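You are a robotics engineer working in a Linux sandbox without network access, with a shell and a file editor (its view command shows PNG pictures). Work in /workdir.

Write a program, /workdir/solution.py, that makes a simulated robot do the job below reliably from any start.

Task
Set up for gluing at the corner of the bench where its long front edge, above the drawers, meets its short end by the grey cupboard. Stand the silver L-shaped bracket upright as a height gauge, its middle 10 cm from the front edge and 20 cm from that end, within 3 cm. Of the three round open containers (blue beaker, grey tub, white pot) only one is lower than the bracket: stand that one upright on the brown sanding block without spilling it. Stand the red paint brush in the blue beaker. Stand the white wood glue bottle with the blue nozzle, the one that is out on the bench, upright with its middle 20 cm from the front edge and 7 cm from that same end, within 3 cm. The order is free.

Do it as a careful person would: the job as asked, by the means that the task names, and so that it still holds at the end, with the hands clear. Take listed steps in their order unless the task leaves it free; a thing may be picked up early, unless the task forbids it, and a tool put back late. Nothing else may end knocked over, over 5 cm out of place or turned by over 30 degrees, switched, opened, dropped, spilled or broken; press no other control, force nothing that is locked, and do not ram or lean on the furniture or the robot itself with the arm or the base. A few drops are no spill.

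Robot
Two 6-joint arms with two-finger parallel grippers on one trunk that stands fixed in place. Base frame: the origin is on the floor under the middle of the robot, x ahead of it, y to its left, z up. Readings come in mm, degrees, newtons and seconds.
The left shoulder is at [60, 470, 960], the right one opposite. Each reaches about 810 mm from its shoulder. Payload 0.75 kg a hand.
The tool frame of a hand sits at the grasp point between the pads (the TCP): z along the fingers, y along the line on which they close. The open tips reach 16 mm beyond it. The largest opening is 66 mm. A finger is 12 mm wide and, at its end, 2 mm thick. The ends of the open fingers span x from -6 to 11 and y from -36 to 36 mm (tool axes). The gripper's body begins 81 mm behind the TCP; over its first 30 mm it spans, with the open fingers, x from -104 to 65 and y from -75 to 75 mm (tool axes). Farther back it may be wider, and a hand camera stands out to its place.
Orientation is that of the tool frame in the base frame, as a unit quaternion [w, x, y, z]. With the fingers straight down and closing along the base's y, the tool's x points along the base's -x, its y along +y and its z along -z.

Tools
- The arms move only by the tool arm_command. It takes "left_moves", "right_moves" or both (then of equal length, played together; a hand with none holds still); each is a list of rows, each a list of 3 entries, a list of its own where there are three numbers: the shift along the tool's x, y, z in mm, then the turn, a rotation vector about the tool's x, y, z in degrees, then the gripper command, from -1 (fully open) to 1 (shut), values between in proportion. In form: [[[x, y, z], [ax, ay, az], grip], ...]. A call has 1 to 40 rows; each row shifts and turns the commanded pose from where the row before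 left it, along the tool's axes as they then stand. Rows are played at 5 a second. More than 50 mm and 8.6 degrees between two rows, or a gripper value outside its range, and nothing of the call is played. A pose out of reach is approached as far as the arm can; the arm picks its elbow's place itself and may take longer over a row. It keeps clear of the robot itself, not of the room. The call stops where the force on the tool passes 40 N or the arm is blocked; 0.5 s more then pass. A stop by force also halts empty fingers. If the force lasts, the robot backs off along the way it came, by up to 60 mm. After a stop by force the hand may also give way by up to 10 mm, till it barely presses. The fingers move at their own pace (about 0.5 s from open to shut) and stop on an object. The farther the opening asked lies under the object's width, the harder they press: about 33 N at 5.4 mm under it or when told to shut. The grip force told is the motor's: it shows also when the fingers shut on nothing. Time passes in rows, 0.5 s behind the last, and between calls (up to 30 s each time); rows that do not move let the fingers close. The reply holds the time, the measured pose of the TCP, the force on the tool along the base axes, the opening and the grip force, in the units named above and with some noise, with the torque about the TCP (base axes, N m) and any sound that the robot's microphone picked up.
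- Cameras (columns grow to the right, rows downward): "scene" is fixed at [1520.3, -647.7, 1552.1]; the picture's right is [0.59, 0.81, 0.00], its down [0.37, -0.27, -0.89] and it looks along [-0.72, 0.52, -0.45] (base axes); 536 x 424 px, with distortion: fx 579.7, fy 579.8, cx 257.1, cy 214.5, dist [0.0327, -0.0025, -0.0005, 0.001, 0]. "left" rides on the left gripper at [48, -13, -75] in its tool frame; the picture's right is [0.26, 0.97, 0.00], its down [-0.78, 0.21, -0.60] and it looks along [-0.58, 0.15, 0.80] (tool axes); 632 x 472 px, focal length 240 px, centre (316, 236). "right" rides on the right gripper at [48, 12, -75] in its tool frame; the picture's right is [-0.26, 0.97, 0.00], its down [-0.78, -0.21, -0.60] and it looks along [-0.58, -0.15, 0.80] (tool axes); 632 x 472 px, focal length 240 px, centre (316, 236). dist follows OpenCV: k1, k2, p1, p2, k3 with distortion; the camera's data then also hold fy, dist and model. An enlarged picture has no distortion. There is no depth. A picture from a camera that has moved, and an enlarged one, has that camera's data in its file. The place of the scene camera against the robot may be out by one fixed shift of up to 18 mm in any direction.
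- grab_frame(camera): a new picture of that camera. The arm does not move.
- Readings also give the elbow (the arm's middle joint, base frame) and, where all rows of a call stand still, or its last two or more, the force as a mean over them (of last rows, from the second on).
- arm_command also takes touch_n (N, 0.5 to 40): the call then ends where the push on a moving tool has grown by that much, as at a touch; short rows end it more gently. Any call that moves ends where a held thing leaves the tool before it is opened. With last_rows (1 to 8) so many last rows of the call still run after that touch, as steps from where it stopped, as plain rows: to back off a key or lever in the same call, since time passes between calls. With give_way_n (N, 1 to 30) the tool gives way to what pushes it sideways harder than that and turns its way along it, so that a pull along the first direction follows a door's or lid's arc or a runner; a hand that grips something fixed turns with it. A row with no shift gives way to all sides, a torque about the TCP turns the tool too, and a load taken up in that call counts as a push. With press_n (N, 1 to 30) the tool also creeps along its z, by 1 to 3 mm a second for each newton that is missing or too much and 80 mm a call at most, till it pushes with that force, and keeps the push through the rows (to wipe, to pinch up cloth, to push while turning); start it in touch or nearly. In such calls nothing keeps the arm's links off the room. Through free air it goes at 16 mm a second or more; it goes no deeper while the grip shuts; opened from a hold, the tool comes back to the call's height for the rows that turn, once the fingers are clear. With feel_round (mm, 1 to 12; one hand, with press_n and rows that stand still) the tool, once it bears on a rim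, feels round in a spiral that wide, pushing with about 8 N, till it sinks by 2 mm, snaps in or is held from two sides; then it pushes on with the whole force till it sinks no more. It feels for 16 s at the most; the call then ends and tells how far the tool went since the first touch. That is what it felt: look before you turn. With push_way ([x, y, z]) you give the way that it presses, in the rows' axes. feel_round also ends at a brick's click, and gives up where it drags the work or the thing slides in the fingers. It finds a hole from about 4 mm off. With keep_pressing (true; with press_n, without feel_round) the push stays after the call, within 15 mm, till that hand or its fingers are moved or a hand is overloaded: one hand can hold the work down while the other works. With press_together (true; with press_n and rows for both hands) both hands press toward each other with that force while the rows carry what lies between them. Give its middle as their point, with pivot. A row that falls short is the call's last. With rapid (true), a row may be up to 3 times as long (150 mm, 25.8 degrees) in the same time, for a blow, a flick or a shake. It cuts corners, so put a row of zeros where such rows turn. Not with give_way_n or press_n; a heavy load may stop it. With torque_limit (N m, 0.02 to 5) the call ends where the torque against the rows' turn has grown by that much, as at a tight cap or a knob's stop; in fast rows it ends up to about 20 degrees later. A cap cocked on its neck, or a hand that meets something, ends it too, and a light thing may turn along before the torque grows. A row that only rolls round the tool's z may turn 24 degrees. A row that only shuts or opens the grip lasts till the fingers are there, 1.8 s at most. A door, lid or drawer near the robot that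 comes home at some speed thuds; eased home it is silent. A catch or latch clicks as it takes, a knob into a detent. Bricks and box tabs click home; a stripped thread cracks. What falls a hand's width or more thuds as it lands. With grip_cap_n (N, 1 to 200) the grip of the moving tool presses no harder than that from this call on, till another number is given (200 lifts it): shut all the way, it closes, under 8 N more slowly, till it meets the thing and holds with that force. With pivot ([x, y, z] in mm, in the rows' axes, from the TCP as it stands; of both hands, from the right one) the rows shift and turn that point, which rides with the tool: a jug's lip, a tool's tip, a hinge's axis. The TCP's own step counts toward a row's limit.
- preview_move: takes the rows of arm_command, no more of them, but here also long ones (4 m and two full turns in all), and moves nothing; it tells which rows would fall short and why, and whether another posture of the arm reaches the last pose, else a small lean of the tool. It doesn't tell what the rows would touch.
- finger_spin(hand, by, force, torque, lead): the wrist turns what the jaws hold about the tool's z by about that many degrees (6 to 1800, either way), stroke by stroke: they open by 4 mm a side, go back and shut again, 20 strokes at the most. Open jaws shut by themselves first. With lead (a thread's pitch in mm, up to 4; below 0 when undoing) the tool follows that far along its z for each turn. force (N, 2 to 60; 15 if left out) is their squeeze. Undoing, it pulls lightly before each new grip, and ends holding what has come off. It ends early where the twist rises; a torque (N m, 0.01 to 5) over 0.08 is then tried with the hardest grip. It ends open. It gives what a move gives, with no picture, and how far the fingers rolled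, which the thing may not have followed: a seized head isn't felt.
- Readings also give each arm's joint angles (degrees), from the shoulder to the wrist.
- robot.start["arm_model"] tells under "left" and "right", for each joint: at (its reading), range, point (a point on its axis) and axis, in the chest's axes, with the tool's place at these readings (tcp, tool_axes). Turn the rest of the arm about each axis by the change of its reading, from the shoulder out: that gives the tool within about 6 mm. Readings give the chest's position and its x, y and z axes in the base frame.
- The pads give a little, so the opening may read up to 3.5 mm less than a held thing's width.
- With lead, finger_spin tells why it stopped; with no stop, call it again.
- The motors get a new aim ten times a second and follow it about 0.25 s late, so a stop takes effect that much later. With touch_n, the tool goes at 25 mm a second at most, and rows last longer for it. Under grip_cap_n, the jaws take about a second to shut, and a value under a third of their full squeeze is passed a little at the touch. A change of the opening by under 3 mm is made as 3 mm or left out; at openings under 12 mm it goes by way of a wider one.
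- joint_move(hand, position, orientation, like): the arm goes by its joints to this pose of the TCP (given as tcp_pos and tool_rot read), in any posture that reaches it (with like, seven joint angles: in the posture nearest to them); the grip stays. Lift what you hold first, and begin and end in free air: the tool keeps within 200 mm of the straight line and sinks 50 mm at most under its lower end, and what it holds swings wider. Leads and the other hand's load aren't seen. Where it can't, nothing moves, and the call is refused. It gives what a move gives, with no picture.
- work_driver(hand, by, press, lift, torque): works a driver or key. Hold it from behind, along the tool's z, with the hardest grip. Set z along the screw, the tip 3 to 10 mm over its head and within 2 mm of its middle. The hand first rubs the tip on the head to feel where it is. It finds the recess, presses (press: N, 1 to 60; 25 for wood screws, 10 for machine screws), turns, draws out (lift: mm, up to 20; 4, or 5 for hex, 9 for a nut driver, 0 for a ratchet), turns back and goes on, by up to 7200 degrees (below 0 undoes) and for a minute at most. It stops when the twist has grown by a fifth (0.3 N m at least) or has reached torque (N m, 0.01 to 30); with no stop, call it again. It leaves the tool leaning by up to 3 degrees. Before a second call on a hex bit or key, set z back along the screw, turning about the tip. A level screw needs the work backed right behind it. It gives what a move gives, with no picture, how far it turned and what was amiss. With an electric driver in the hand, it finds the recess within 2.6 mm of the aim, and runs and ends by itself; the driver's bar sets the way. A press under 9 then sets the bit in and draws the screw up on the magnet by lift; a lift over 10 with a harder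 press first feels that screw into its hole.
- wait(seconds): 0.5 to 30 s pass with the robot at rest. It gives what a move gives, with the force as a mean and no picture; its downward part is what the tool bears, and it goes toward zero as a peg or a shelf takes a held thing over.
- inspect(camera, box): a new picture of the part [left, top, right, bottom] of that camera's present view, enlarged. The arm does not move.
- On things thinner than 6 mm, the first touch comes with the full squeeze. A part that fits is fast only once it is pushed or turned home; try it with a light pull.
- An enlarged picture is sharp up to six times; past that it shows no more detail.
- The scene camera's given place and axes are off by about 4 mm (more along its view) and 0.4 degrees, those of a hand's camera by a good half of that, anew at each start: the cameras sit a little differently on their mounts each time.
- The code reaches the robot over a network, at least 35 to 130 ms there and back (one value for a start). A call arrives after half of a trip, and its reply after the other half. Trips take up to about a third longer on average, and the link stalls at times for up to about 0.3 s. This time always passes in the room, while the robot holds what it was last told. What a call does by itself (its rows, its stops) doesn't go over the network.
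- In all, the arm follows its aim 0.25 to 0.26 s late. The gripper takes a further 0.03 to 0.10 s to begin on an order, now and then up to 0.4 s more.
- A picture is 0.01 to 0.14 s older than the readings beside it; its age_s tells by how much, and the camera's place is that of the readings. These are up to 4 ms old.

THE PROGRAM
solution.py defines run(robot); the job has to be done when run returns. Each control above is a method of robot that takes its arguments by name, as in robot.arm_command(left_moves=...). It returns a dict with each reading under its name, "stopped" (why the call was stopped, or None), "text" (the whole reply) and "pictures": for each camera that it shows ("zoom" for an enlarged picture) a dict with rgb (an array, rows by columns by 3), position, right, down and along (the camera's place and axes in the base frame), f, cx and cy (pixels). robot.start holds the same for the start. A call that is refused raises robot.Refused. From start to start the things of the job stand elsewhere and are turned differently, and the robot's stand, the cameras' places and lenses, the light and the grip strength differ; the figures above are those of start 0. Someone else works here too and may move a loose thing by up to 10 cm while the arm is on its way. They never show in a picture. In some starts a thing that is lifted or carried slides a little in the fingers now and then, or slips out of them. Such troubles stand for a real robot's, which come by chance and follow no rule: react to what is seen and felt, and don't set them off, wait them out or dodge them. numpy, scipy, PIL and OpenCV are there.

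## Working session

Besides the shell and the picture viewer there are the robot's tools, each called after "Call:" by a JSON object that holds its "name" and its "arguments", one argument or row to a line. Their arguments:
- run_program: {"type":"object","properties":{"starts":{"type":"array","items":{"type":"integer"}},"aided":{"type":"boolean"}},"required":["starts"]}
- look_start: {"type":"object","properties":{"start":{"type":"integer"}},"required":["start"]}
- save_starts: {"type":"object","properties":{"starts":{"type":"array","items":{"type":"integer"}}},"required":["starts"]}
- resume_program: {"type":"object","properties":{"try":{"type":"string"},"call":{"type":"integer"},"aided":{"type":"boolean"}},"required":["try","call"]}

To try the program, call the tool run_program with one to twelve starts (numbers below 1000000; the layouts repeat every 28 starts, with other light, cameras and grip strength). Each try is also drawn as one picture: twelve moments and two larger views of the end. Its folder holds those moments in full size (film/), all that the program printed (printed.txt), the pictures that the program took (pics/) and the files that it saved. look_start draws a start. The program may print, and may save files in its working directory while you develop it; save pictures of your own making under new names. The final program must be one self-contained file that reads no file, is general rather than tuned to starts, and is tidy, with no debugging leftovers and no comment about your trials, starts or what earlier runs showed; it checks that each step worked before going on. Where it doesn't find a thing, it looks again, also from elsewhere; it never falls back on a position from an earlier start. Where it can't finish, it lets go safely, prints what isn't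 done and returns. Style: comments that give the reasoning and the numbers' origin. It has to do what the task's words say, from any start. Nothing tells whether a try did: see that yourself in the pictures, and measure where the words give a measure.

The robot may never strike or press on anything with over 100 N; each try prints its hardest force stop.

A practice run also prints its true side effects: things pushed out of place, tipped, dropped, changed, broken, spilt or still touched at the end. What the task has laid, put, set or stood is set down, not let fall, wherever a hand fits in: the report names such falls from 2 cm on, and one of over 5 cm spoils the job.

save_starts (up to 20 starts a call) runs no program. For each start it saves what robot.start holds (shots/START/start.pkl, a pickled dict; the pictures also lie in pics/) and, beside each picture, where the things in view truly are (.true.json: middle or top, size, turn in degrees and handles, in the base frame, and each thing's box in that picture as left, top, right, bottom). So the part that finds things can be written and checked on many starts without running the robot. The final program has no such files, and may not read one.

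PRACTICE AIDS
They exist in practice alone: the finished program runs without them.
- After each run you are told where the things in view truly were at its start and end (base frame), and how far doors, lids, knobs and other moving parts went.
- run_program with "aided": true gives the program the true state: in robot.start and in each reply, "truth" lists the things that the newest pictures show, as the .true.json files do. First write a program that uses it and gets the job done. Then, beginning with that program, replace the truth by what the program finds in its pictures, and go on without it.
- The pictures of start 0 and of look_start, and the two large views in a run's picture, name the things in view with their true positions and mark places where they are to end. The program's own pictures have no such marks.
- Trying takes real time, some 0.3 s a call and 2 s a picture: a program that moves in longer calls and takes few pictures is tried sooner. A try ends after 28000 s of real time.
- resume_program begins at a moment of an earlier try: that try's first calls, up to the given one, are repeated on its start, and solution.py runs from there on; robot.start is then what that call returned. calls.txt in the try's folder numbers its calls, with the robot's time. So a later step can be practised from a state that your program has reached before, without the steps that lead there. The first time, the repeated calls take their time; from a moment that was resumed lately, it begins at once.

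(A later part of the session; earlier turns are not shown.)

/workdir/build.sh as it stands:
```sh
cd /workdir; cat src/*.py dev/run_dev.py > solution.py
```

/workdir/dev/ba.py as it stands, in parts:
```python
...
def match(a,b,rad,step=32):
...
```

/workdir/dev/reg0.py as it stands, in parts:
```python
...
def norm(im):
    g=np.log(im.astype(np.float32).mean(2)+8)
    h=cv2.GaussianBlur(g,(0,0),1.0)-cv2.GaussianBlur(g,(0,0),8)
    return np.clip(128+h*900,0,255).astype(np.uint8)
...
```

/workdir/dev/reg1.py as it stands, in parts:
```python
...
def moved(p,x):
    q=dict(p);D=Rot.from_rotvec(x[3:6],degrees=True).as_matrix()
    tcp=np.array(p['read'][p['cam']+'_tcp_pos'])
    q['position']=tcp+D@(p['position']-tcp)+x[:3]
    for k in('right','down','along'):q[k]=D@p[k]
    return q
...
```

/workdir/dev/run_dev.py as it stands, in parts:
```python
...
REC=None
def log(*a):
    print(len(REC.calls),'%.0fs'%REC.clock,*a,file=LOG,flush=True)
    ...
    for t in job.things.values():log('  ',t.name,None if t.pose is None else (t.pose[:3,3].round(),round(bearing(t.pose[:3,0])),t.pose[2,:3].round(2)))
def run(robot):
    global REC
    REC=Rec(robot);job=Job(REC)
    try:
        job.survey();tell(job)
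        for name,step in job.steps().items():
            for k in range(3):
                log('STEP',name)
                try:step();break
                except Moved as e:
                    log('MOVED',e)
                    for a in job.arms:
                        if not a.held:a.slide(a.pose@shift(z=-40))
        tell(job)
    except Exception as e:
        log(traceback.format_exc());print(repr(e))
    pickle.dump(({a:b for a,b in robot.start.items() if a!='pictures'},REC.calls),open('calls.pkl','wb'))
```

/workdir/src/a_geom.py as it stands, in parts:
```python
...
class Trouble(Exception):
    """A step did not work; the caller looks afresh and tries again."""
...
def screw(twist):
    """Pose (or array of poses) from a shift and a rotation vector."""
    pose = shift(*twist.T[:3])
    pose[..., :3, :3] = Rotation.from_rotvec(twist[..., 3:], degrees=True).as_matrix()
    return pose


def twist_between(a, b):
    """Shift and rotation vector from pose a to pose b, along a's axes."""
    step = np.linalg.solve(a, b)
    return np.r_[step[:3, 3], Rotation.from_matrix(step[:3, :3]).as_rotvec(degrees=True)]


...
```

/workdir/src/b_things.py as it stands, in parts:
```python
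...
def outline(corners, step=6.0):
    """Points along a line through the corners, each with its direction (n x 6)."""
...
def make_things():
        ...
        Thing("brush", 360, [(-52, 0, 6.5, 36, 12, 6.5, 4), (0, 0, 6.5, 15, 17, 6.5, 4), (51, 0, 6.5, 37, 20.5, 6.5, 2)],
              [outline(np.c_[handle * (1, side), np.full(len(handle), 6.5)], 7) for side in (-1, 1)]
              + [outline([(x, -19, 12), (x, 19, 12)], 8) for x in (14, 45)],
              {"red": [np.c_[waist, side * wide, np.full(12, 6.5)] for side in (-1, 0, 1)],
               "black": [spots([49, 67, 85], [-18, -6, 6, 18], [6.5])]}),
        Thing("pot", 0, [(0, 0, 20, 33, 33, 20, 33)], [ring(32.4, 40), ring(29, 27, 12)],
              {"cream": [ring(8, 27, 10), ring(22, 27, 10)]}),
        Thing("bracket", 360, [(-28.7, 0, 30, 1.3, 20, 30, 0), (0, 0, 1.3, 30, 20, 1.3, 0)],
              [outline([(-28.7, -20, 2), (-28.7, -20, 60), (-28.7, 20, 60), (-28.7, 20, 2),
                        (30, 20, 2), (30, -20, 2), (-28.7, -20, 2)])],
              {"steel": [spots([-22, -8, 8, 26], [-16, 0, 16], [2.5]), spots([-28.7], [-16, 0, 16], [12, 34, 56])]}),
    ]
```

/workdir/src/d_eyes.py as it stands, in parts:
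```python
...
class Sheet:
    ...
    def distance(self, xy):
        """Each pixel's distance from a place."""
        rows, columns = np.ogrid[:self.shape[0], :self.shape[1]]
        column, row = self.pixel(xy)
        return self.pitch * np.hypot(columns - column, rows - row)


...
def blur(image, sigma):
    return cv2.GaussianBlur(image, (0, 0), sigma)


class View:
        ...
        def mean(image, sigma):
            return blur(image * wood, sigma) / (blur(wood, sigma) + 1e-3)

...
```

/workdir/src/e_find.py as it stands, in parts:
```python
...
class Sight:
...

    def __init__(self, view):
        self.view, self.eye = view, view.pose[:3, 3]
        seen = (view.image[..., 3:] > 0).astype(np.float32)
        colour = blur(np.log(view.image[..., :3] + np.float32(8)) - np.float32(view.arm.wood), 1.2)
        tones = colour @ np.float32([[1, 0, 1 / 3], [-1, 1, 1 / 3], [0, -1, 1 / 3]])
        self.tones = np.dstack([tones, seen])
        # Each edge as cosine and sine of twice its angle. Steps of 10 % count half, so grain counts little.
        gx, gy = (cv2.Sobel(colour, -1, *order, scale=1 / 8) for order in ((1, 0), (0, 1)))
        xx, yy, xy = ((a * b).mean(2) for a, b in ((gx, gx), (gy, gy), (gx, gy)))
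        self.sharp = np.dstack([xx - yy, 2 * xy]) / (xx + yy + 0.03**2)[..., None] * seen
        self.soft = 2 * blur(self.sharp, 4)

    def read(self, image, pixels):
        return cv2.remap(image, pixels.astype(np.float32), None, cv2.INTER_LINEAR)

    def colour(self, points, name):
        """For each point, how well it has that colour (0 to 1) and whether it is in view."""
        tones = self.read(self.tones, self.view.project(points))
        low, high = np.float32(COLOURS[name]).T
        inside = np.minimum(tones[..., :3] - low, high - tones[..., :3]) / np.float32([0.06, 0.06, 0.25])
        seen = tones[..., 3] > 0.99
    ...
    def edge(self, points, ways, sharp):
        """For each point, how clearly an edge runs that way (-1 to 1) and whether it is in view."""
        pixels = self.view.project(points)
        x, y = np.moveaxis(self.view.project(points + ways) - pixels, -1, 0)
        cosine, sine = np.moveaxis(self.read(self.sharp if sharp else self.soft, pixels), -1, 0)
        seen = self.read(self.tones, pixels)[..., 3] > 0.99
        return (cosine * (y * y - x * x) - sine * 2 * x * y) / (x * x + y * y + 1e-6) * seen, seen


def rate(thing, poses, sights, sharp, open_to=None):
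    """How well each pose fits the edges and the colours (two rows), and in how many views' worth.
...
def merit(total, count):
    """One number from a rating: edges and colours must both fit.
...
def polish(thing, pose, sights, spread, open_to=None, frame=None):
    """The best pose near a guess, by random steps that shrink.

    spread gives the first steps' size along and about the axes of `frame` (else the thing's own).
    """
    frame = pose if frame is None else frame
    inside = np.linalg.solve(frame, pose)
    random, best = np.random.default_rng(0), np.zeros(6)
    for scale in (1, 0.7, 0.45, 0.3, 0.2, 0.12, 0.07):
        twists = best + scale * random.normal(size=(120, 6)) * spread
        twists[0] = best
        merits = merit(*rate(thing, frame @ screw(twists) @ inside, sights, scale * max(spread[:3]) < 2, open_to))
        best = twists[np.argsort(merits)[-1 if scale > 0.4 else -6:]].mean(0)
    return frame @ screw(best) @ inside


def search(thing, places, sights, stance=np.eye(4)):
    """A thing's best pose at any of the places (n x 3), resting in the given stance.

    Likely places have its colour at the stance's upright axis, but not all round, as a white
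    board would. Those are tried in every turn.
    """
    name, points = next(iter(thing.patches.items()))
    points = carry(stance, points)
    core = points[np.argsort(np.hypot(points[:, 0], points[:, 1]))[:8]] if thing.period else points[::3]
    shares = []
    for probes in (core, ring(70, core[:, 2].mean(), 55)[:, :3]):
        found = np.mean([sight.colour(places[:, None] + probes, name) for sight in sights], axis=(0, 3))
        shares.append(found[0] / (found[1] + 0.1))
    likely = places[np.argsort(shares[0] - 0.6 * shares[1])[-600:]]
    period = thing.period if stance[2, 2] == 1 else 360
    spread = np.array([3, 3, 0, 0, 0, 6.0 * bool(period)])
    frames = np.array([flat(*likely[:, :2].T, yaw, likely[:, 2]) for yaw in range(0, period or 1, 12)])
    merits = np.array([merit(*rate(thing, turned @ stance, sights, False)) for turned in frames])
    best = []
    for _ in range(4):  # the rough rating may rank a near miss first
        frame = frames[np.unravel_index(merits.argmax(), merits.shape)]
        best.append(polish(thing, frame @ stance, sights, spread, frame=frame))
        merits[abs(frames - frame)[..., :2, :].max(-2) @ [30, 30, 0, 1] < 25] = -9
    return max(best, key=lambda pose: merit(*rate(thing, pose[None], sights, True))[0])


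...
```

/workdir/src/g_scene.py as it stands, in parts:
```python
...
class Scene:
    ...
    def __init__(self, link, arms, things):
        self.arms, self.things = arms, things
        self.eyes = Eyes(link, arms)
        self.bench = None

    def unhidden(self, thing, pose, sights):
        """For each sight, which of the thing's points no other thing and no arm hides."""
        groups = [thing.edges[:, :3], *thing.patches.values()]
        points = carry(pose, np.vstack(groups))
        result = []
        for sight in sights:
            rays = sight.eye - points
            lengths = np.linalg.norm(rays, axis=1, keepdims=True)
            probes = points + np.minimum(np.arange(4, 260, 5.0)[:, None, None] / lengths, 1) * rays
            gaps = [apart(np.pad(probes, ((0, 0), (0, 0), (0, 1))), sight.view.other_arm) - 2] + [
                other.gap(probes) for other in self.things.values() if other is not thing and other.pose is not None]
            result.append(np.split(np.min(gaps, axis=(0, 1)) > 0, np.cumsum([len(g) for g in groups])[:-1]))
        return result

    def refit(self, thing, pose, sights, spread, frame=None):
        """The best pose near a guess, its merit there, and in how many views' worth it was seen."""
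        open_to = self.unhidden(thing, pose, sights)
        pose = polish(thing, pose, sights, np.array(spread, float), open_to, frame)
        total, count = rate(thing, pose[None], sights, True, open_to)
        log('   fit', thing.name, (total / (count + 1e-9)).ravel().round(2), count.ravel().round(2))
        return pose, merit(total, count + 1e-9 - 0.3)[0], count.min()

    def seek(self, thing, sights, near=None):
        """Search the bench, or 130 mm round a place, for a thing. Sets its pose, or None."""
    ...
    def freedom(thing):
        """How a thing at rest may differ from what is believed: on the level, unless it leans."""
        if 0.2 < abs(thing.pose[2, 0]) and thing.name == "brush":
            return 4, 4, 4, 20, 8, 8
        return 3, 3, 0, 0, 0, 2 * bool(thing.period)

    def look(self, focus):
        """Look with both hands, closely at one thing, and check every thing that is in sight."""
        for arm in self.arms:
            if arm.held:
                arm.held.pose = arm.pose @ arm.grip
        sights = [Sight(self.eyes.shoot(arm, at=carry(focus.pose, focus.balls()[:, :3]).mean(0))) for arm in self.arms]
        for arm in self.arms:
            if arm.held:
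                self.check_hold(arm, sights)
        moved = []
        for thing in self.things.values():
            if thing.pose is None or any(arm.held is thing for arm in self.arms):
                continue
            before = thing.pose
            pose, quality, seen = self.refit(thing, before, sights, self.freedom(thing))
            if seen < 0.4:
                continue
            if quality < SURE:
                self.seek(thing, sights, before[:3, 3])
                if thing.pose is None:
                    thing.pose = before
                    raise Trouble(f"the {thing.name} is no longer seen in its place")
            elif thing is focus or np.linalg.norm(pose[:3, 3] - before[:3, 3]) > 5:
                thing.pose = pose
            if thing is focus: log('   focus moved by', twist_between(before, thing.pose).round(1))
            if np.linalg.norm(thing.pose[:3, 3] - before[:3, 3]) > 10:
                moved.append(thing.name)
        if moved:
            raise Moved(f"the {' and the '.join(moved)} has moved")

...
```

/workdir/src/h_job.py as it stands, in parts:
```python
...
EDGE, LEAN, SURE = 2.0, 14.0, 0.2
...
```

```bash
cd /workdir; python3 - <<'EOF'
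import re
L=open('runs/010_start1/log.txt').read().split('\n');out=[];cur=None
for l in L:
    m=re.match(r'(\d+) \S+\s+fit (\w+) \[(.*?)\] \[(.*?)\]',l)
    if m:
        s='%s %s/%s(%.1f)'%(m[2][:3],*m[3].split(),min(map(float,m[4].split())))
        if cur==m[1]:out[-1]+=' '+s
        else:out.append(m[1]+' '+s)
        cur=m[1]
    else:out.append(l[:170]);cur=None
print('\n'.join(out[:70]))
EOF
```

```text
63 bea 0.85/0.76(8.7) blo 0.64/0.88(7.3) bot 0.4/0.84(9.2) tub 0.87/0.89(8.9) bru 0.79/0.93(7.3) pot 0.72/0.92(8.8) bra 0.67/0.82(7.7)
63 86s    beaker (array([614.,  87., 850.]), 0, array([0., 0., 1.]))
63 86s    block (array([306.,  47., 850.]), 58, array([0., 0., 1.]))
63 86s    bottle (array([606., 215., 850.]), 82, array([0., 0., 1.]))
63 86s    tub (array([628., -38., 850.]), 0, array([0., 0., 1.]))
63 86s    brush (array([ 578., -175.,  850.]), 170, array([0., 0., 1.]))
63 86s    pot (array([438., 139., 850.]), 0, array([0., 0., 1.]))
63 86s    bracket (array([509., 229., 850.]), -47, array([0., 0., 1.]))
63 86s STEP bracket
63 86s grip bracket left 0.21 30 [ 45.  29.  92. -50.  67. 112.] [[-1.0, 0.0, -28.7], [0.0, 0.71, -6.36], [0.0, -0.71, 48.36]] at -29 side 0 pitch 0
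67 111s   settle 70.0 2.213287065025521
71 bea 0.81/0.94(0.8) blo 0.68/0.95(0.8) bot 0.13/0.81(1.0) tub 0.9/0.94(1.0) bru 0.88/1.(0.8) pot 0.61/0.66(1.0) bra 0.54/0.92(2.0)
71 111s    focus moved by [ 0.2  0.2  0.   0.  -0.   1.5]
71 111s MOVED the bottle has moved
73 116s STEP bracket
74 117s grip bracket left 0.24 30 [ 45.  29.  91. -49.  69. 112.] [[-1.0, 0.0, -28.7], [0.0, 0.71, -6.36], [0.0, -0.71, 48.36]] at -29 side 0 pitch 0
77 120s   settle 70.0 0.7298401005611093
81 bea 0.81/0.97(0.8) blo 0.74/0.92(1.0) bot 0.22/0.74(1.0) tub 0.9/0.94(1.0) bru 0.88/1.(0.6) pot 0.6/0.65(1.0) bra 0.55/0.92(2.0)
81 120s    focus moved by [-0.8 -0.4  0.   0.  -0.   1.5]
86 126s   settle 28 0.9180246245663274
90 bea 0.83/0.94(0.8) blo 0.75/0.9(0.9) bot 0.22/0.75(1.0) tub 0.91/0.94(1.0) bru 0.88/1.(0.6) pot 0.63/0.72(1.0) bra 0.56/0.86(1.9)
90 126s    focus moved by [ 2.6 -0.7  0.   0.   0.  -3.5]
92 131s   settle 0 1.464327526652082
96 bea 0.84/0.96(0.8) blo 0.76/0.88(1.0) bot 0.22/0.68(1.0) tub 0.9/0.94(1.0) bru 0.89/1.(0.6) pot 0.71/0.83(1.0) bra 0.55/0.87(1.7)
96 131s    focus moved by [ 0.1 -0.   0.   0.  -0.   0.4]
97 133s   closed 1.5 32.9 [-1.2  0.7  0.1  0.6 -0.1  0.2]
103 bra 0.55/0.97(1.6)
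103 136s    in hand [-2.   1.5 -0.5  4.7  0.2  0.2] gap -0.19718132019043044
103 bea 0.85/0.97(0.8) blo 0.77/0.89(1.0) bot 0.16/0.67(1.5) tub 0.9/0.94(1.0) bru 0.88/1.(0.6) pot 0.7/0.78(1.0)
103 136s place bracket 0.0
109 bra 0.54/0.86(1.6)
109 147s    in hand [ 2.2 -2.7  1.9 -3.1  0.6  0.3] gap 0.31269454956054754
109 bea 0.82/0.97(0.8) blo 0.76/0.91(1.0) bot 0.28/0.74(0.8) tub 0.74/0.89(1.3) bru 0.9/1.(0.6) pot 0.24/0.68(0.1)
112 152s   down [2.  0.3 2.1] [3.2, -1.8, 7.5]
118 bea 0.73/0.98(1.1) blo 0.75/0.93(1.0) bot 0.21/0.74(0.8) tub 0.89/0.87(1.0) bru 0.72/0.93(1.0) pot 0.23/0.17(0.6) pot 0.38/0.18(0.7)
118 156s Traceback (most recent call last):
  File "solution.py", line 1276, in run
    try:step();break
        ~~~~^^
  File "solution.py", line 1240, in <lambda>
    return {"bracket": lambda: self.move(things["bracket"], lambda: self.on_bench(100, 200)),
                               ~~~~~~~~~^^^^^^^^^^^^^^^^^^^^^^^^^^^^^^^^^^^^^^^^^^^^^^^^^^^^
  File "solution.py", line 1150, in move
    self.scene.look(thing)
    ~~~~~~~~~~~~~~~^^^^^^^
  File "solution.py", line 960, in look
    raise Trouble(f"the {thing.name} is no longer seen in its place")
<run_path>.Trouble: the pot is no longer seen in its place
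```

View /workdir/runs/010_start1/film.png

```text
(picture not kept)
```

```bash
cd /workdir && python3 - <<'EOF'
s=open('/workdir/src/e_find.py').read()
a=s.index("    def __init__(self, view):");b=s.index("    def read(self")
s=s[:a]+'''    def __init__(self, view):
        self.view, self.eye, self.maps = view, view.pose[:3, 3], {}
        self.seen = (view.image[..., 3:] > 0).astype(np.float32)
        self.logs = np.log(view.image[..., :3] + np.float32(8)) - np.float32(view.arm.wood)
        tones = blur(self.logs, 1.2) @ np.float32([[1, 0, 1 / 3], [-1, 1, 1 / 3], [0, -1, 1 / 3]])
        self.tones = np.dstack([tones, self.seen])

    def edges(self, distance, sharp):
        """A map of edges as cosine and sine of twice their angle, about 1 mm wide at that distance."""
        scale = int(np.clip(round(np.log2(0.6 * self.view.lens[0, 0] / distance / 1.2)), 0, 2))
        if scale not in self.maps:
            sigma = 1.2 * 2**scale
            gx, gy = (cv2.Sobel(blur(self.logs, sigma), -1, *order, scale=sigma / 8) for order in ((1, 0), (0, 1)))
            xx, yy, xy = ((a * b).mean(2) for a, b in ((gx, gx), (gy, gy), (gx, gy)))
            # A step of 12 % in brightness counts half, so the wood's grain counts little.
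            fine = np.dstack([xx - yy, 2 * xy]) / (xx + yy + 0.04**2)[..., None] * self.seen
            self.maps[scale] = 2 * blur(fine, 3.3 * sigma), fine
        return self.maps[scale][int(sharp)]

'''+s[b:]
s=s.replace("""        cosine, sine = np.moveaxis(self.read(self.sharp if sharp else self.soft, pixels), -1, 0)
""","""        edges = self.edges(np.linalg.norm(points[0].mean(0) - self.eye), sharp)
        cosine, sine = np.moveaxis(self.read(edges, pixels), -1, 0)
""")
a=s.index("    random, best = np.random");b=s.index("def search(")
s=s[:a]+'''    random, best = np.random.default_rng(0), np.zeros(6)
    count = 45 * np.count_nonzero(spread)
    for scale in (1, 0.75, 0.55, 0.4, 0.3, 0.2, 0.14, 0.1, 0.07):
        twists = best + scale * random.normal(size=(count, 6)) * spread
        twists[0] = best
        merits = merit(*rate(thing, frame @ screw(twists) @ inside, sights, scale * max(spread[:3]) < 1.5, open_to))
        merits -= 0.002 * ((twists / (spread + 1e-9)) ** 2).sum(1)  # what the views leave open stays as it was
        best = twists[np.argsort(merits)[-2 if scale > 0.35 else -8:]].mean(0)
    return frame @ screw(best) @ inside


'''+s[b:]
open('/workdir/src/e_find.py','w').write(s)

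s=open('/workdir/src/b_things.py').read()
s=s.replace('''              [outline([(-28.7, -20, 2), (-28.7, -20, 60), (-28.7, 20, 60), (-28.7, 20, 2),
                        (30, 20, 2), (30, -20, 2), (-28.7, -20, 2)])],''','''              [outline([(x, -20, z), (x, -20, 60), (x, 20, 60), (x, 20, z), (30, 20, z), (30, -20, z), (x, -20, z)], 9)
               for x, z in ((-30, 0), (-27.5, 2.5))],''')
open('/workdir/src/b_things.py','w').write(s)

s=open('/workdir/src/g_scene.py').read()
s=s.replace("sight.view.other_arm) - 2]","sight.view.other_arm) - 8]")
open('/workdir/src/g_scene.py','w').write(s)

s=open('/workdir/dev/run_dev.py').read()
s=s.replace("def run(robot):","""LOOKS=[]
def hook(name):
    f=getattr(Scene,name)
    def g(self,arg,*a,**k):
        LOOKS.append(dict(kind=name,call=len(REC.calls),focus=getattr(arg,'name',None),bench=self.bench,poses={n:t.pose for n,t in self.things.items()},
            arms=[dict(error=a.error,wood=a.wood,held=a.held and a.held.name,grip=a.grip) for a in self.arms]))
        return f(self,arg,*a,**k)
    setattr(Scene,name,g)
hook('look');hook('find_all')
def run(robot):""").replace("REC.calls),open(","REC.calls,LOOKS),open(")
open('/workdir/dev/run_dev.py','w').write(s)

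s=open('/workdir/src/g_scene.py').read()
a=s.index("            before = thing.pose\n");b=s.index("        if moved:")
s=s[:a]+'''            before = thing.pose
            pose, quality, seen = self.refit(thing, before, sights, self.freedom(thing))
            if seen < 0.5:
                continue
            if quality < SURE:
                self.seek(thing, sights, before[:3, 3])
                if thing.pose is None:
                    thing.pose = before
                    if thing is focus: raise Trouble(f"the {thing.name} is no longer seen in its place")
                    log('   DOUBT', thing.name)
            elif thing is focus:
                thing.pose = pose
            if thing is focus: log('   focus moved by', twist_between(before, thing.pose).round(1))
            if np.linalg.norm(thing.pose[:3, 3] - before[:3, 3]) > 10:
                moved.append(thing.name)
'''+s[b:]
open('/workdir/src/g_scene.py','w').write(s)
EOF
cat > dev/show.py <<'EOF'
import re,sys
L=open(sys.argv[1]+'/log.txt').read().split('\n');out=[];cur=None;full=len(sys.argv)>2 and sys.argv[2]=='f'
lo,hi=(int(sys.argv[3]),int(sys.argv[4])) if len(sys.argv)>4 else (0,1e9)
for l in L:
    n=re.match(r'(\d+) ',l)
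    if n and not lo<=int(n[1])<=hi:continue
    m=re.match(r'(\d+) \S+\s+fit (\w+) \[(.*?)\] \[(.*?)\]',l)
    if m:
        e,c=map(float,m[3].split());k=min(map(float,m[4].split()))
        if not full and ((e+.15)*(c+.05)>.3 or k<.5):continue
        s='%s %.2f/%.2f(%.1f)'%(m[2][:3],e,c,k)
    else:
        if 'array(' in l and not full or re.match(r'\s+[~^]',l):continue
        s=re.sub(r'\d+\.\d{3,}',lambda m:'%.1f'%float(m[0]),re.sub(r'\s+',' ',re.sub(r'^\d+ \d+s','',l)))[:150].replace('focus moved by','mv').replace('[ ','[').replace(' ]',']').replace('-0.,','0,').replace('-0. ','0 ').replace('. ',' ')
    if n and cur==n[1] or 'settle' in out[-1][-16:] if out else 0:out[-1]+=' '+s
    else:out.append((n[1]+' ' if n else '')+s)
    cur=n[1] if n else None
print('\n'.join(out))
EOF
sh build.sh
```

```text
(no output)
```

Call:
{"name": "run_program", "arguments": {
  "starts": [1],
  "aided": true
}}

```text
start 1: the program ran to its end; ended at 167 s after 130 calls; force stops 0; side effects: glue pot is still touched; picture: runs/011_start1/film.png
truly, at the start (base frame, mm): angle bracket middle [508.0, 230.0, 880.0], turned -46.0 degrees; workbench top top [1168.0, -317.0, 850.0], turned -135.0 degrees; glue pot middle [438.0, 139.0, 870.0], turned 51.0 degrees; sanding block middle [307.0, 48.0, 865.0], turned 58.0 degrees; paint brush middle [577.0, -170.0, 857.0], turned 170.0 degrees; water beaker middle [614.0, 89.0, 890.0], turned 25.0 degrees; glue bottle middle [605.0, 217.0, 937.0], turned 65.0 degrees; glue tub middle [629.0, -35.0, 893.0], turned -135.0 degrees; drawer box right wheel middle [416.0, 506.0, 842.0], turned to 0.0 degrees (shut 0.0, open 360.0)
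truly, at the end (base frame, mm): angle bracket middle [462.0, -34.0, 880.0], turned -164.0 degrees; glue pot middle [434.0, 138.0, 891.0], turned 49.0 degrees; sanding block middle [307.0, 48.0, 865.0], turned 58.0 degrees; paint brush middle [577.0, -170.0, 857.0], turned 170.0 degrees; water beaker middle [614.0, 89.0, 890.0], turned 25.0 degrees; glue bottle middle [605.0, 217.0, 937.0], turned 65.0 degrees; glue tub middle [629.0, -35.0, 893.0], turned -135.0 degrees; cam bolt middle [805.0, 0.0, 874.0], turned -44.0 degrees; rubber mallet middle [776.0, 252.0, 879.0], turned -45.0 degrees
truly, parts that move: drawer box right wheel turns from 0 (shut) to 360 (open) degrees: 0 at the start, 0 to 0 on the way, 0 at the end; mirror panel turns from 0 (shut) to 50 (open) degrees: 0 at the start, 0 to 0 on the way, 0 at the end
Trouble('no room to stand the pot')
```

```bash
cd /workdir && wc -l src/*.py dev/*.py && ls runs
```

```text
   145 src/a_geom.py
    92 src/b_things.py
   152 src/c_arm.py
   225 src/d_eyes.py
   158 src/e_find.py
    91 src/f_plan.py
   127 src/g_scene.py
   268 src/h_job.py
    10 dev/an1.py
    15 dev/an2.py
   110 dev/ba.py
    30 dev/base0.py
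    13 dev/c1.py
     6 dev/conv7.py
    37 dev/design.py
    61 dev/design2.py
    11 dev/f1.py
    11 dev/f2.py
    29 dev/fake.py
    51 dev/k0.py
    21 dev/kin0.py
     3 dev/lib.py
    36 dev/off.py
    26 dev/reg0.py
    63 dev/reg1.py
    46 dev/run_dev.py
    24 dev/run_survey.py
    18 dev/show.py
     8 dev/tab.py
    16 dev/tab2.py
     6 dev/v1.py
    23 dev/v2.py
  1932 total
003_start8
004_start4
005_start4
006_start2
007_start1
007_start13
007_start6
008_start1
009_start0
009_start10
009_start11
009_start12
009_start2
009_start3
009_start4
009_start5
009_start6
009_start7
009_start8
009_start9
010_start1
011_start1
```

```bash
cd /workdir && cat src/a_geom.py src/b_things.py
```

```text
import cv2
import numpy as np
from scipy.spatial.transform import Rotation

# Units are mm and degrees, in the base frame. A pose is a 4 x 4 matrix.

BENCH = 850.0  # height of the bench top
NEVER = 100.0  # a cost from which on a choice is ruled out


class Trouble(Exception):
    """A step did not work; the caller looks afresh and tries again."""


# ---------------------------------------------------------------- geometry

def spin(axis, degrees):
    """Pose (or array of poses) that turns about axis 0, 1 or 2."""
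    a = np.radians(np.asarray(degrees, float))
    i, j = (axis + 1) % 3, (axis + 2) % 3
    pose = np.tile(np.eye(4), a.shape + (1, 1))
    pose[..., i, i] = pose[..., j, j] = np.cos(a)
    pose[..., j, i] = np.sin(a)
    pose[..., i, j] = -np.sin(a)
    return pose


def shift(x=0.0, y=0.0, z=0.0):
    """Pose (or array of poses) that only shifts."""
    x, y, z = np.broadcast_arrays(x, y, z)
    pose = np.tile(np.eye(4), x.shape + (1, 1))
    pose[..., 0, 3], pose[..., 1, 3], pose[..., 2, 3] = x, y, z
    return pose


def screw(twist):
    """Pose (or array of poses) from a shift and a rotation vector."""
    pose = shift(*twist.T[:3])
    pose[..., :3, :3] = Rotation.from_rotvec(twist[..., 3:], degrees=True).as_matrix()
    return pose


def twist_between(a, b):
    """Shift and rotation vector from pose a to pose b, along a's axes."""
    step = np.linalg.solve(a, b)
    return np.r_[step[:3, 3], Rotation.from_matrix(step[:3, :3]).as_rotvec(degrees=True)]


def carry(pose, points):
    """Points (n x 3) given in a pose's frame, in the base frame."""
    return np.asarray(points) @ np.swapaxes(pose[..., :3, :3], -1, -2) + pose[..., None, :3, 3]


def flat(x, y, yaw=0.0, z=BENCH):
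    """Pose of a thing that stands or lies level."""
    return shift(x, y, z) @ spin(2, yaw)


def pointing(heading, tilt, roll=0.0):
    """Fingers down, swung up by tilt toward heading; at roll 0 the camera is underneath."""
    return spin(2, heading) @ spin(1, 180.0 - np.asarray(tilt, float)) @ spin(2, roll)


def bearing(vector):
    return np.degrees(np.arctan2(vector[..., 1], vector[..., 0]))


def wrap(degrees):
    return (degrees + 180.0) % 360.0 - 180.0


def grid(*ranges):
    """Every combination of the given values, as one flat array for each range."""
    return [g.ravel() for g in np.meshgrid(*ranges, indexing="ij")]


class Chain:
    """Kinematics of one arm. The lengths follow from robot.start["arm_model"]."""

    UPPER, CRANK, FORE, HAND = 305.94, 11.31, 300.0, 200.0

    def __init__(self, side, start):
        self.sign = 1.0 if side == "right" else -1.0  # the left arm's joints are mirrored
        self.shoulder = np.add(start["arm_model"][side]["point"][1], start["chest position"])

    def frames(self, q):
        """A frame on each of the six joints, then the tool's."""
        q = np.asarray(q, float)
        base = shift(*self.shoulder) @ spin(2, self.sign * q[..., 0])
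        upper = base @ spin(1, q[..., 1] + self.CRANK)
        fore = upper @ shift(z=self.UPPER) @ spin(1, q[..., 2] - self.CRANK)
        rolled = fore @ shift(z=self.FORE) @ spin(2, self.sign * q[..., 3])
        hand = rolled @ spin(1, q[..., 4])
        tool = hand @ spin(2, self.sign * q[..., 5]) @ shift(z=self.HAND)
        return base, upper, fore, rolled, hand, tool

    def tool(self, q):
        return self.frames(q)[-1]

    def jacobian(self, q):
        """The tool's shift and turn, along the base axes, for one degree of each joint."""
        frames = self.frames(q)
        columns = []
        for frame, k in zip(frames, (2, 1, 1, 2, 1, 2)):
            axis = frame[:3, k] * (self.sign if k == 2 else 1.0)
            columns.append(np.r_[np.radians(np.cross(axis, frames[-1][:3, 3] - frame[:3, 3])), axis])
        return np.array(columns).T

    def joints(self, pose):
        """Joint angles with the elbow up and the wrist bent forward; NaN out of reach."""
        wrist = pose[..., :3, 3] - self.HAND * pose[..., :3, 2] - self.shoulder
        out, high = np.hypot(wrist[..., 0], wrist[..., 1]), wrist[..., 2]
        cosine = (out**2 + high**2 - self.UPPER**2 - self.FORE**2) / (2 * self.UPPER * self.FORE)
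        bend = np.arccos(np.where(abs(cosine) <= 1, cosine, np.nan))
        lean = np.degrees(np.arctan2(out, high) - np.arctan2(
            self.FORE * np.sin(bend), self.UPPER + self.FORE * np.cos(bend)))
        bend = np.degrees(bend)
        rest = spin(1, -lean - bend) @ spin(2, -bearing(wrist)) @ pose
        return np.stack([self.sign * bearing(wrist), lean - self.CRANK, bend + self.CRANK,
                         self.sign * bearing(rest[..., :3, 2]),
                         np.degrees(np.arccos(np.clip(rest[..., 2, 2], -1, 1))),
                         self.sign * np.degrees(np.arctan2(rest[..., 2, 1], -rest[..., 2, 0]))], -1)

    def lead(self, q, way):
        """How far each joint's aim must run ahead to move it that way (+1 or -1) against friction.

        Measured as aim minus reading over random moves. The shoulder's friction grows with
        the reach and, with the sag, puts the tool up to 25 mm low when it lifts.
        """
        _, _, fore, _, hand, tool = self.frames(q)
        elbow, wrist, tip = (np.linalg.norm(f[:2, 3] - self.shoulder[:2]) for f in (fore, hand, tool))
        load = 1.5 * elbow / 300 + 1.45 * (wrist - elbow) / 300 + 0.25 * (tip - wrist) / 200
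        return np.where(way > 0, [0.14, -0.2 * load, 0.0, 0.15, 0.2, 0.18],
                        [-0.14, -0.95 * load, -0.65, -0.15, -0.2, -0.18])

    @staticmethod
    def strain(q):
        """0 in an easy posture, 1 at a limit, and huge beyond one or out of reach.

        The limits keep some degrees off the joints' ends, off the straight wrist (which would
        whirl) and off the straight elbow (where friction reads as a force near the 40 N stop).
        """
        low, high = np.array([-80, -50, 27, -150, 14, -168]), np.array([100, 66, 150, 150, 121, 168])
        room = np.nan_to_num(np.minimum(q - low, high - q) / [10, 8, 28, 40, 14, 15], nan=-5)
        return (np.maximum(1 - room, 0) ** 2).sum(-1) + NEVER * (room < 0).any(-1)


# ---------------------------------------------------------------- the things

def outline(corners, step=6.0):
    """Points along a line through the corners, each with its direction (n x 6)."""
    corners = np.asarray(corners, float)
    along = np.r_[0, np.cumsum(np.linalg.norm(np.diff(corners, axis=0), axis=1))]
    count = round(along[-1] / step)
    at = (np.arange(count) + 0.5) * along[-1] / count
    ahead, behind = (np.array([np.interp(at + d, along, column) for column in corners.T]).T for d in (0.5, -0.5))
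    return np.c_[(ahead + behind) / 2, ahead - behind]


def ring(radius, z, step=6.0, squash=1.0):
    angles = np.linspace(0, 2 * np.pi, 73)
    return outline(np.c_[radius * np.cos(angles), squash * radius * np.sin(angles), np.full(73, z)], step)


def spots(xs, ys, zs):
    return np.array(grid(xs, ys, zs), float).T


class Thing:
    """A thing of the job: its shape, its looks, and its pose once that is known.

    Its frame lies in the middle of its underside. `boxes` fill it, each given as middle, half
    sizes and the radius of its upright corners; `edges` are the lines that show in pictures;
    `patches` tell points of its surface by colour. Turned by `period` it looks the same.
    """

    def __init__(self, name, period, boxes, edges, patches):
        self.name, self.period, self.pose = name, period, None
        self.boxes, self.edges = np.array(boxes, float), np.vstack(edges)
        self.patches = {colour: np.vstack([p[:, :3] for p in parts]) for colour, parts in patches.items()}

    def gap(self, points, pose=None):
        """Distance of base-frame points from its surface, below 0 inside."""
        pose = self.pose if pose is None else pose
        local = ((points - pose[:3, 3]) @ pose[:3, :3]).astype(np.float32)
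        gaps = []
        for *middle, a, b, c, radius in self.boxes:
            x, y, z = (abs(local[..., k] - middle[k]) - half for k, half in enumerate((a - radius, b - radius, c)))
            side = np.hypot(np.maximum(x, 0), np.maximum(y, 0)) + np.minimum(np.maximum(x, y), 0) - radius
            gaps.append(np.hypot(np.maximum(side, 0), np.maximum(z, 0)) + np.minimum(np.maximum(side, z), 0))
        return np.min(gaps, axis=0)

    def balls(self):
        """Points over its surface (as balls of no size), in its own frame."""
        points = []
        for *middle, a, b, c, radius in self.boxes:
            angles = np.radians(np.arange(22.5, 360, 45) if radius > 10 else np.arange(45, 360, 90))
            way = np.c_[np.cos(angles), np.sin(angles)]
            round_ = np.sign(way) * (a - radius, b - radius) + radius * way
            for z in np.linspace(-c, c, int(c / 18) + 2):
                points.append(middle + np.c_[round_, np.full(len(round_), z)])
            if a > 25 and radius < 10:
                points.append(middle + spots([0], [-b, b], [-c, c]))
        return np.pad(np.vstack(points), ((0, 0), (0, 1)))


def make_things():
    """The shapes, measured in pictures of the things."""
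    handle = np.array([(-88, 1), (-85, 6), (-78, 10), (-65, 12.3), (-50, 11.3), (-35, 9), (-24, 8),
                       (-15, 9.7), (-5, 14), (5, 17.5), (14, 19.3)])
    waist = np.linspace(-82, 10, 12)
    wide = np.interp(waist, *handle.T) - 1.5
    return [
        Thing("beaker", 0, [(0, 0, 40, 34, 34, 40, 34)], [ring(33.3, 80)],
              {"pale blue": [ring(r, z, 14) for r, z in ((26, 10), (29, 43), (32, 76))]}),
        Thing("block", 180, [(0, 0, 15, 55, 31, 15, 2)],
              [outline([(-55, -31, 30), (55, -31, 30), (55, 31, 30), (-55, 31, 30), (-55, -31, 30)], 8)],
              {"cork": [spots(np.linspace(-53, 53, 7), [-29, -10, 10, 29], [29]), spots([-53, 0, 53], [-29, 29], [4])]}),
        Thing("bottle", 180, [(0, 0, 55, 33, 21, 55, 17), (0, 0, 120, 23, 18, 12, 17),
                              (0, 0, 142, 14.5, 14.5, 10, 14.5), (0, 0, 164, 5, 5, 12, 5)],
              [ring(14.5, 133), ring(14.5, 150)],
              {"deep blue": [ring(13, 136, 8), ring(13, 148, 8), ring(4, 157, 8), ring(2, 173, 6)],
               "white": [ring(31, 8, 12, 0.62), ring(31, 98, 10, 0.62), ring(22, 118, 14, 0.72)]}),
        Thing("tub", 0, [(0, 0, 42.5, 38, 38, 42.5, 38)], [ring(37, 85)],
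              {"white": [ring(35, z, 16) for z in (12, 47, 81)]}),
        Thing("brush", 360, [(-52, 0, 6.5, 36, 12, 6.5, 4), (0, 0, 6.5, 15, 17, 6.5, 4), (51, 0, 6.5, 37, 20.5, 6.5, 2)],
              [outline(np.c_[handle * (1, side), np.full(len(handle), 6.5)], 7) for side in (-1, 1)]
              + [outline([(x, -19, 12), (x, 19, 12)], 8) for x in (14, 45)],
              {"red": [np.c_[waist, side * wide, np.full(12, 6.5)] for side in (-1, 0, 1)],
               "black": [spots([49, 67, 85], [-18, -6, 6, 18], [6.5])]}),
        Thing("pot", 0, [(0, 0, 20, 33, 33, 20, 33)], [ring(32.4, 40), ring(29, 27, 12)],
              {"cream": [ring(8, 27, 10), ring(22, 27, 10)]}),
        Thing("bracket", 360, [(-28.7, 0, 30, 1.3, 20, 30, 0), (0, 0, 1.3, 30, 20, 1.3, 0)],
              [outline([(x, -20, z), (x, -20, 60), (x, 20, 60), (x, 20, z), (30, 20, z), (30, -20, z), (x, -20, z)], 9)
               for x, z in ((-30, 0), (-27.5, 2.5))],
              {"steel": [spots([-22, -8, 8, 26], [-16, 0, 16], [2.5]), spots([-28.7], [-16, 0, 16], [12, 34, 56])]}),
    ]
```

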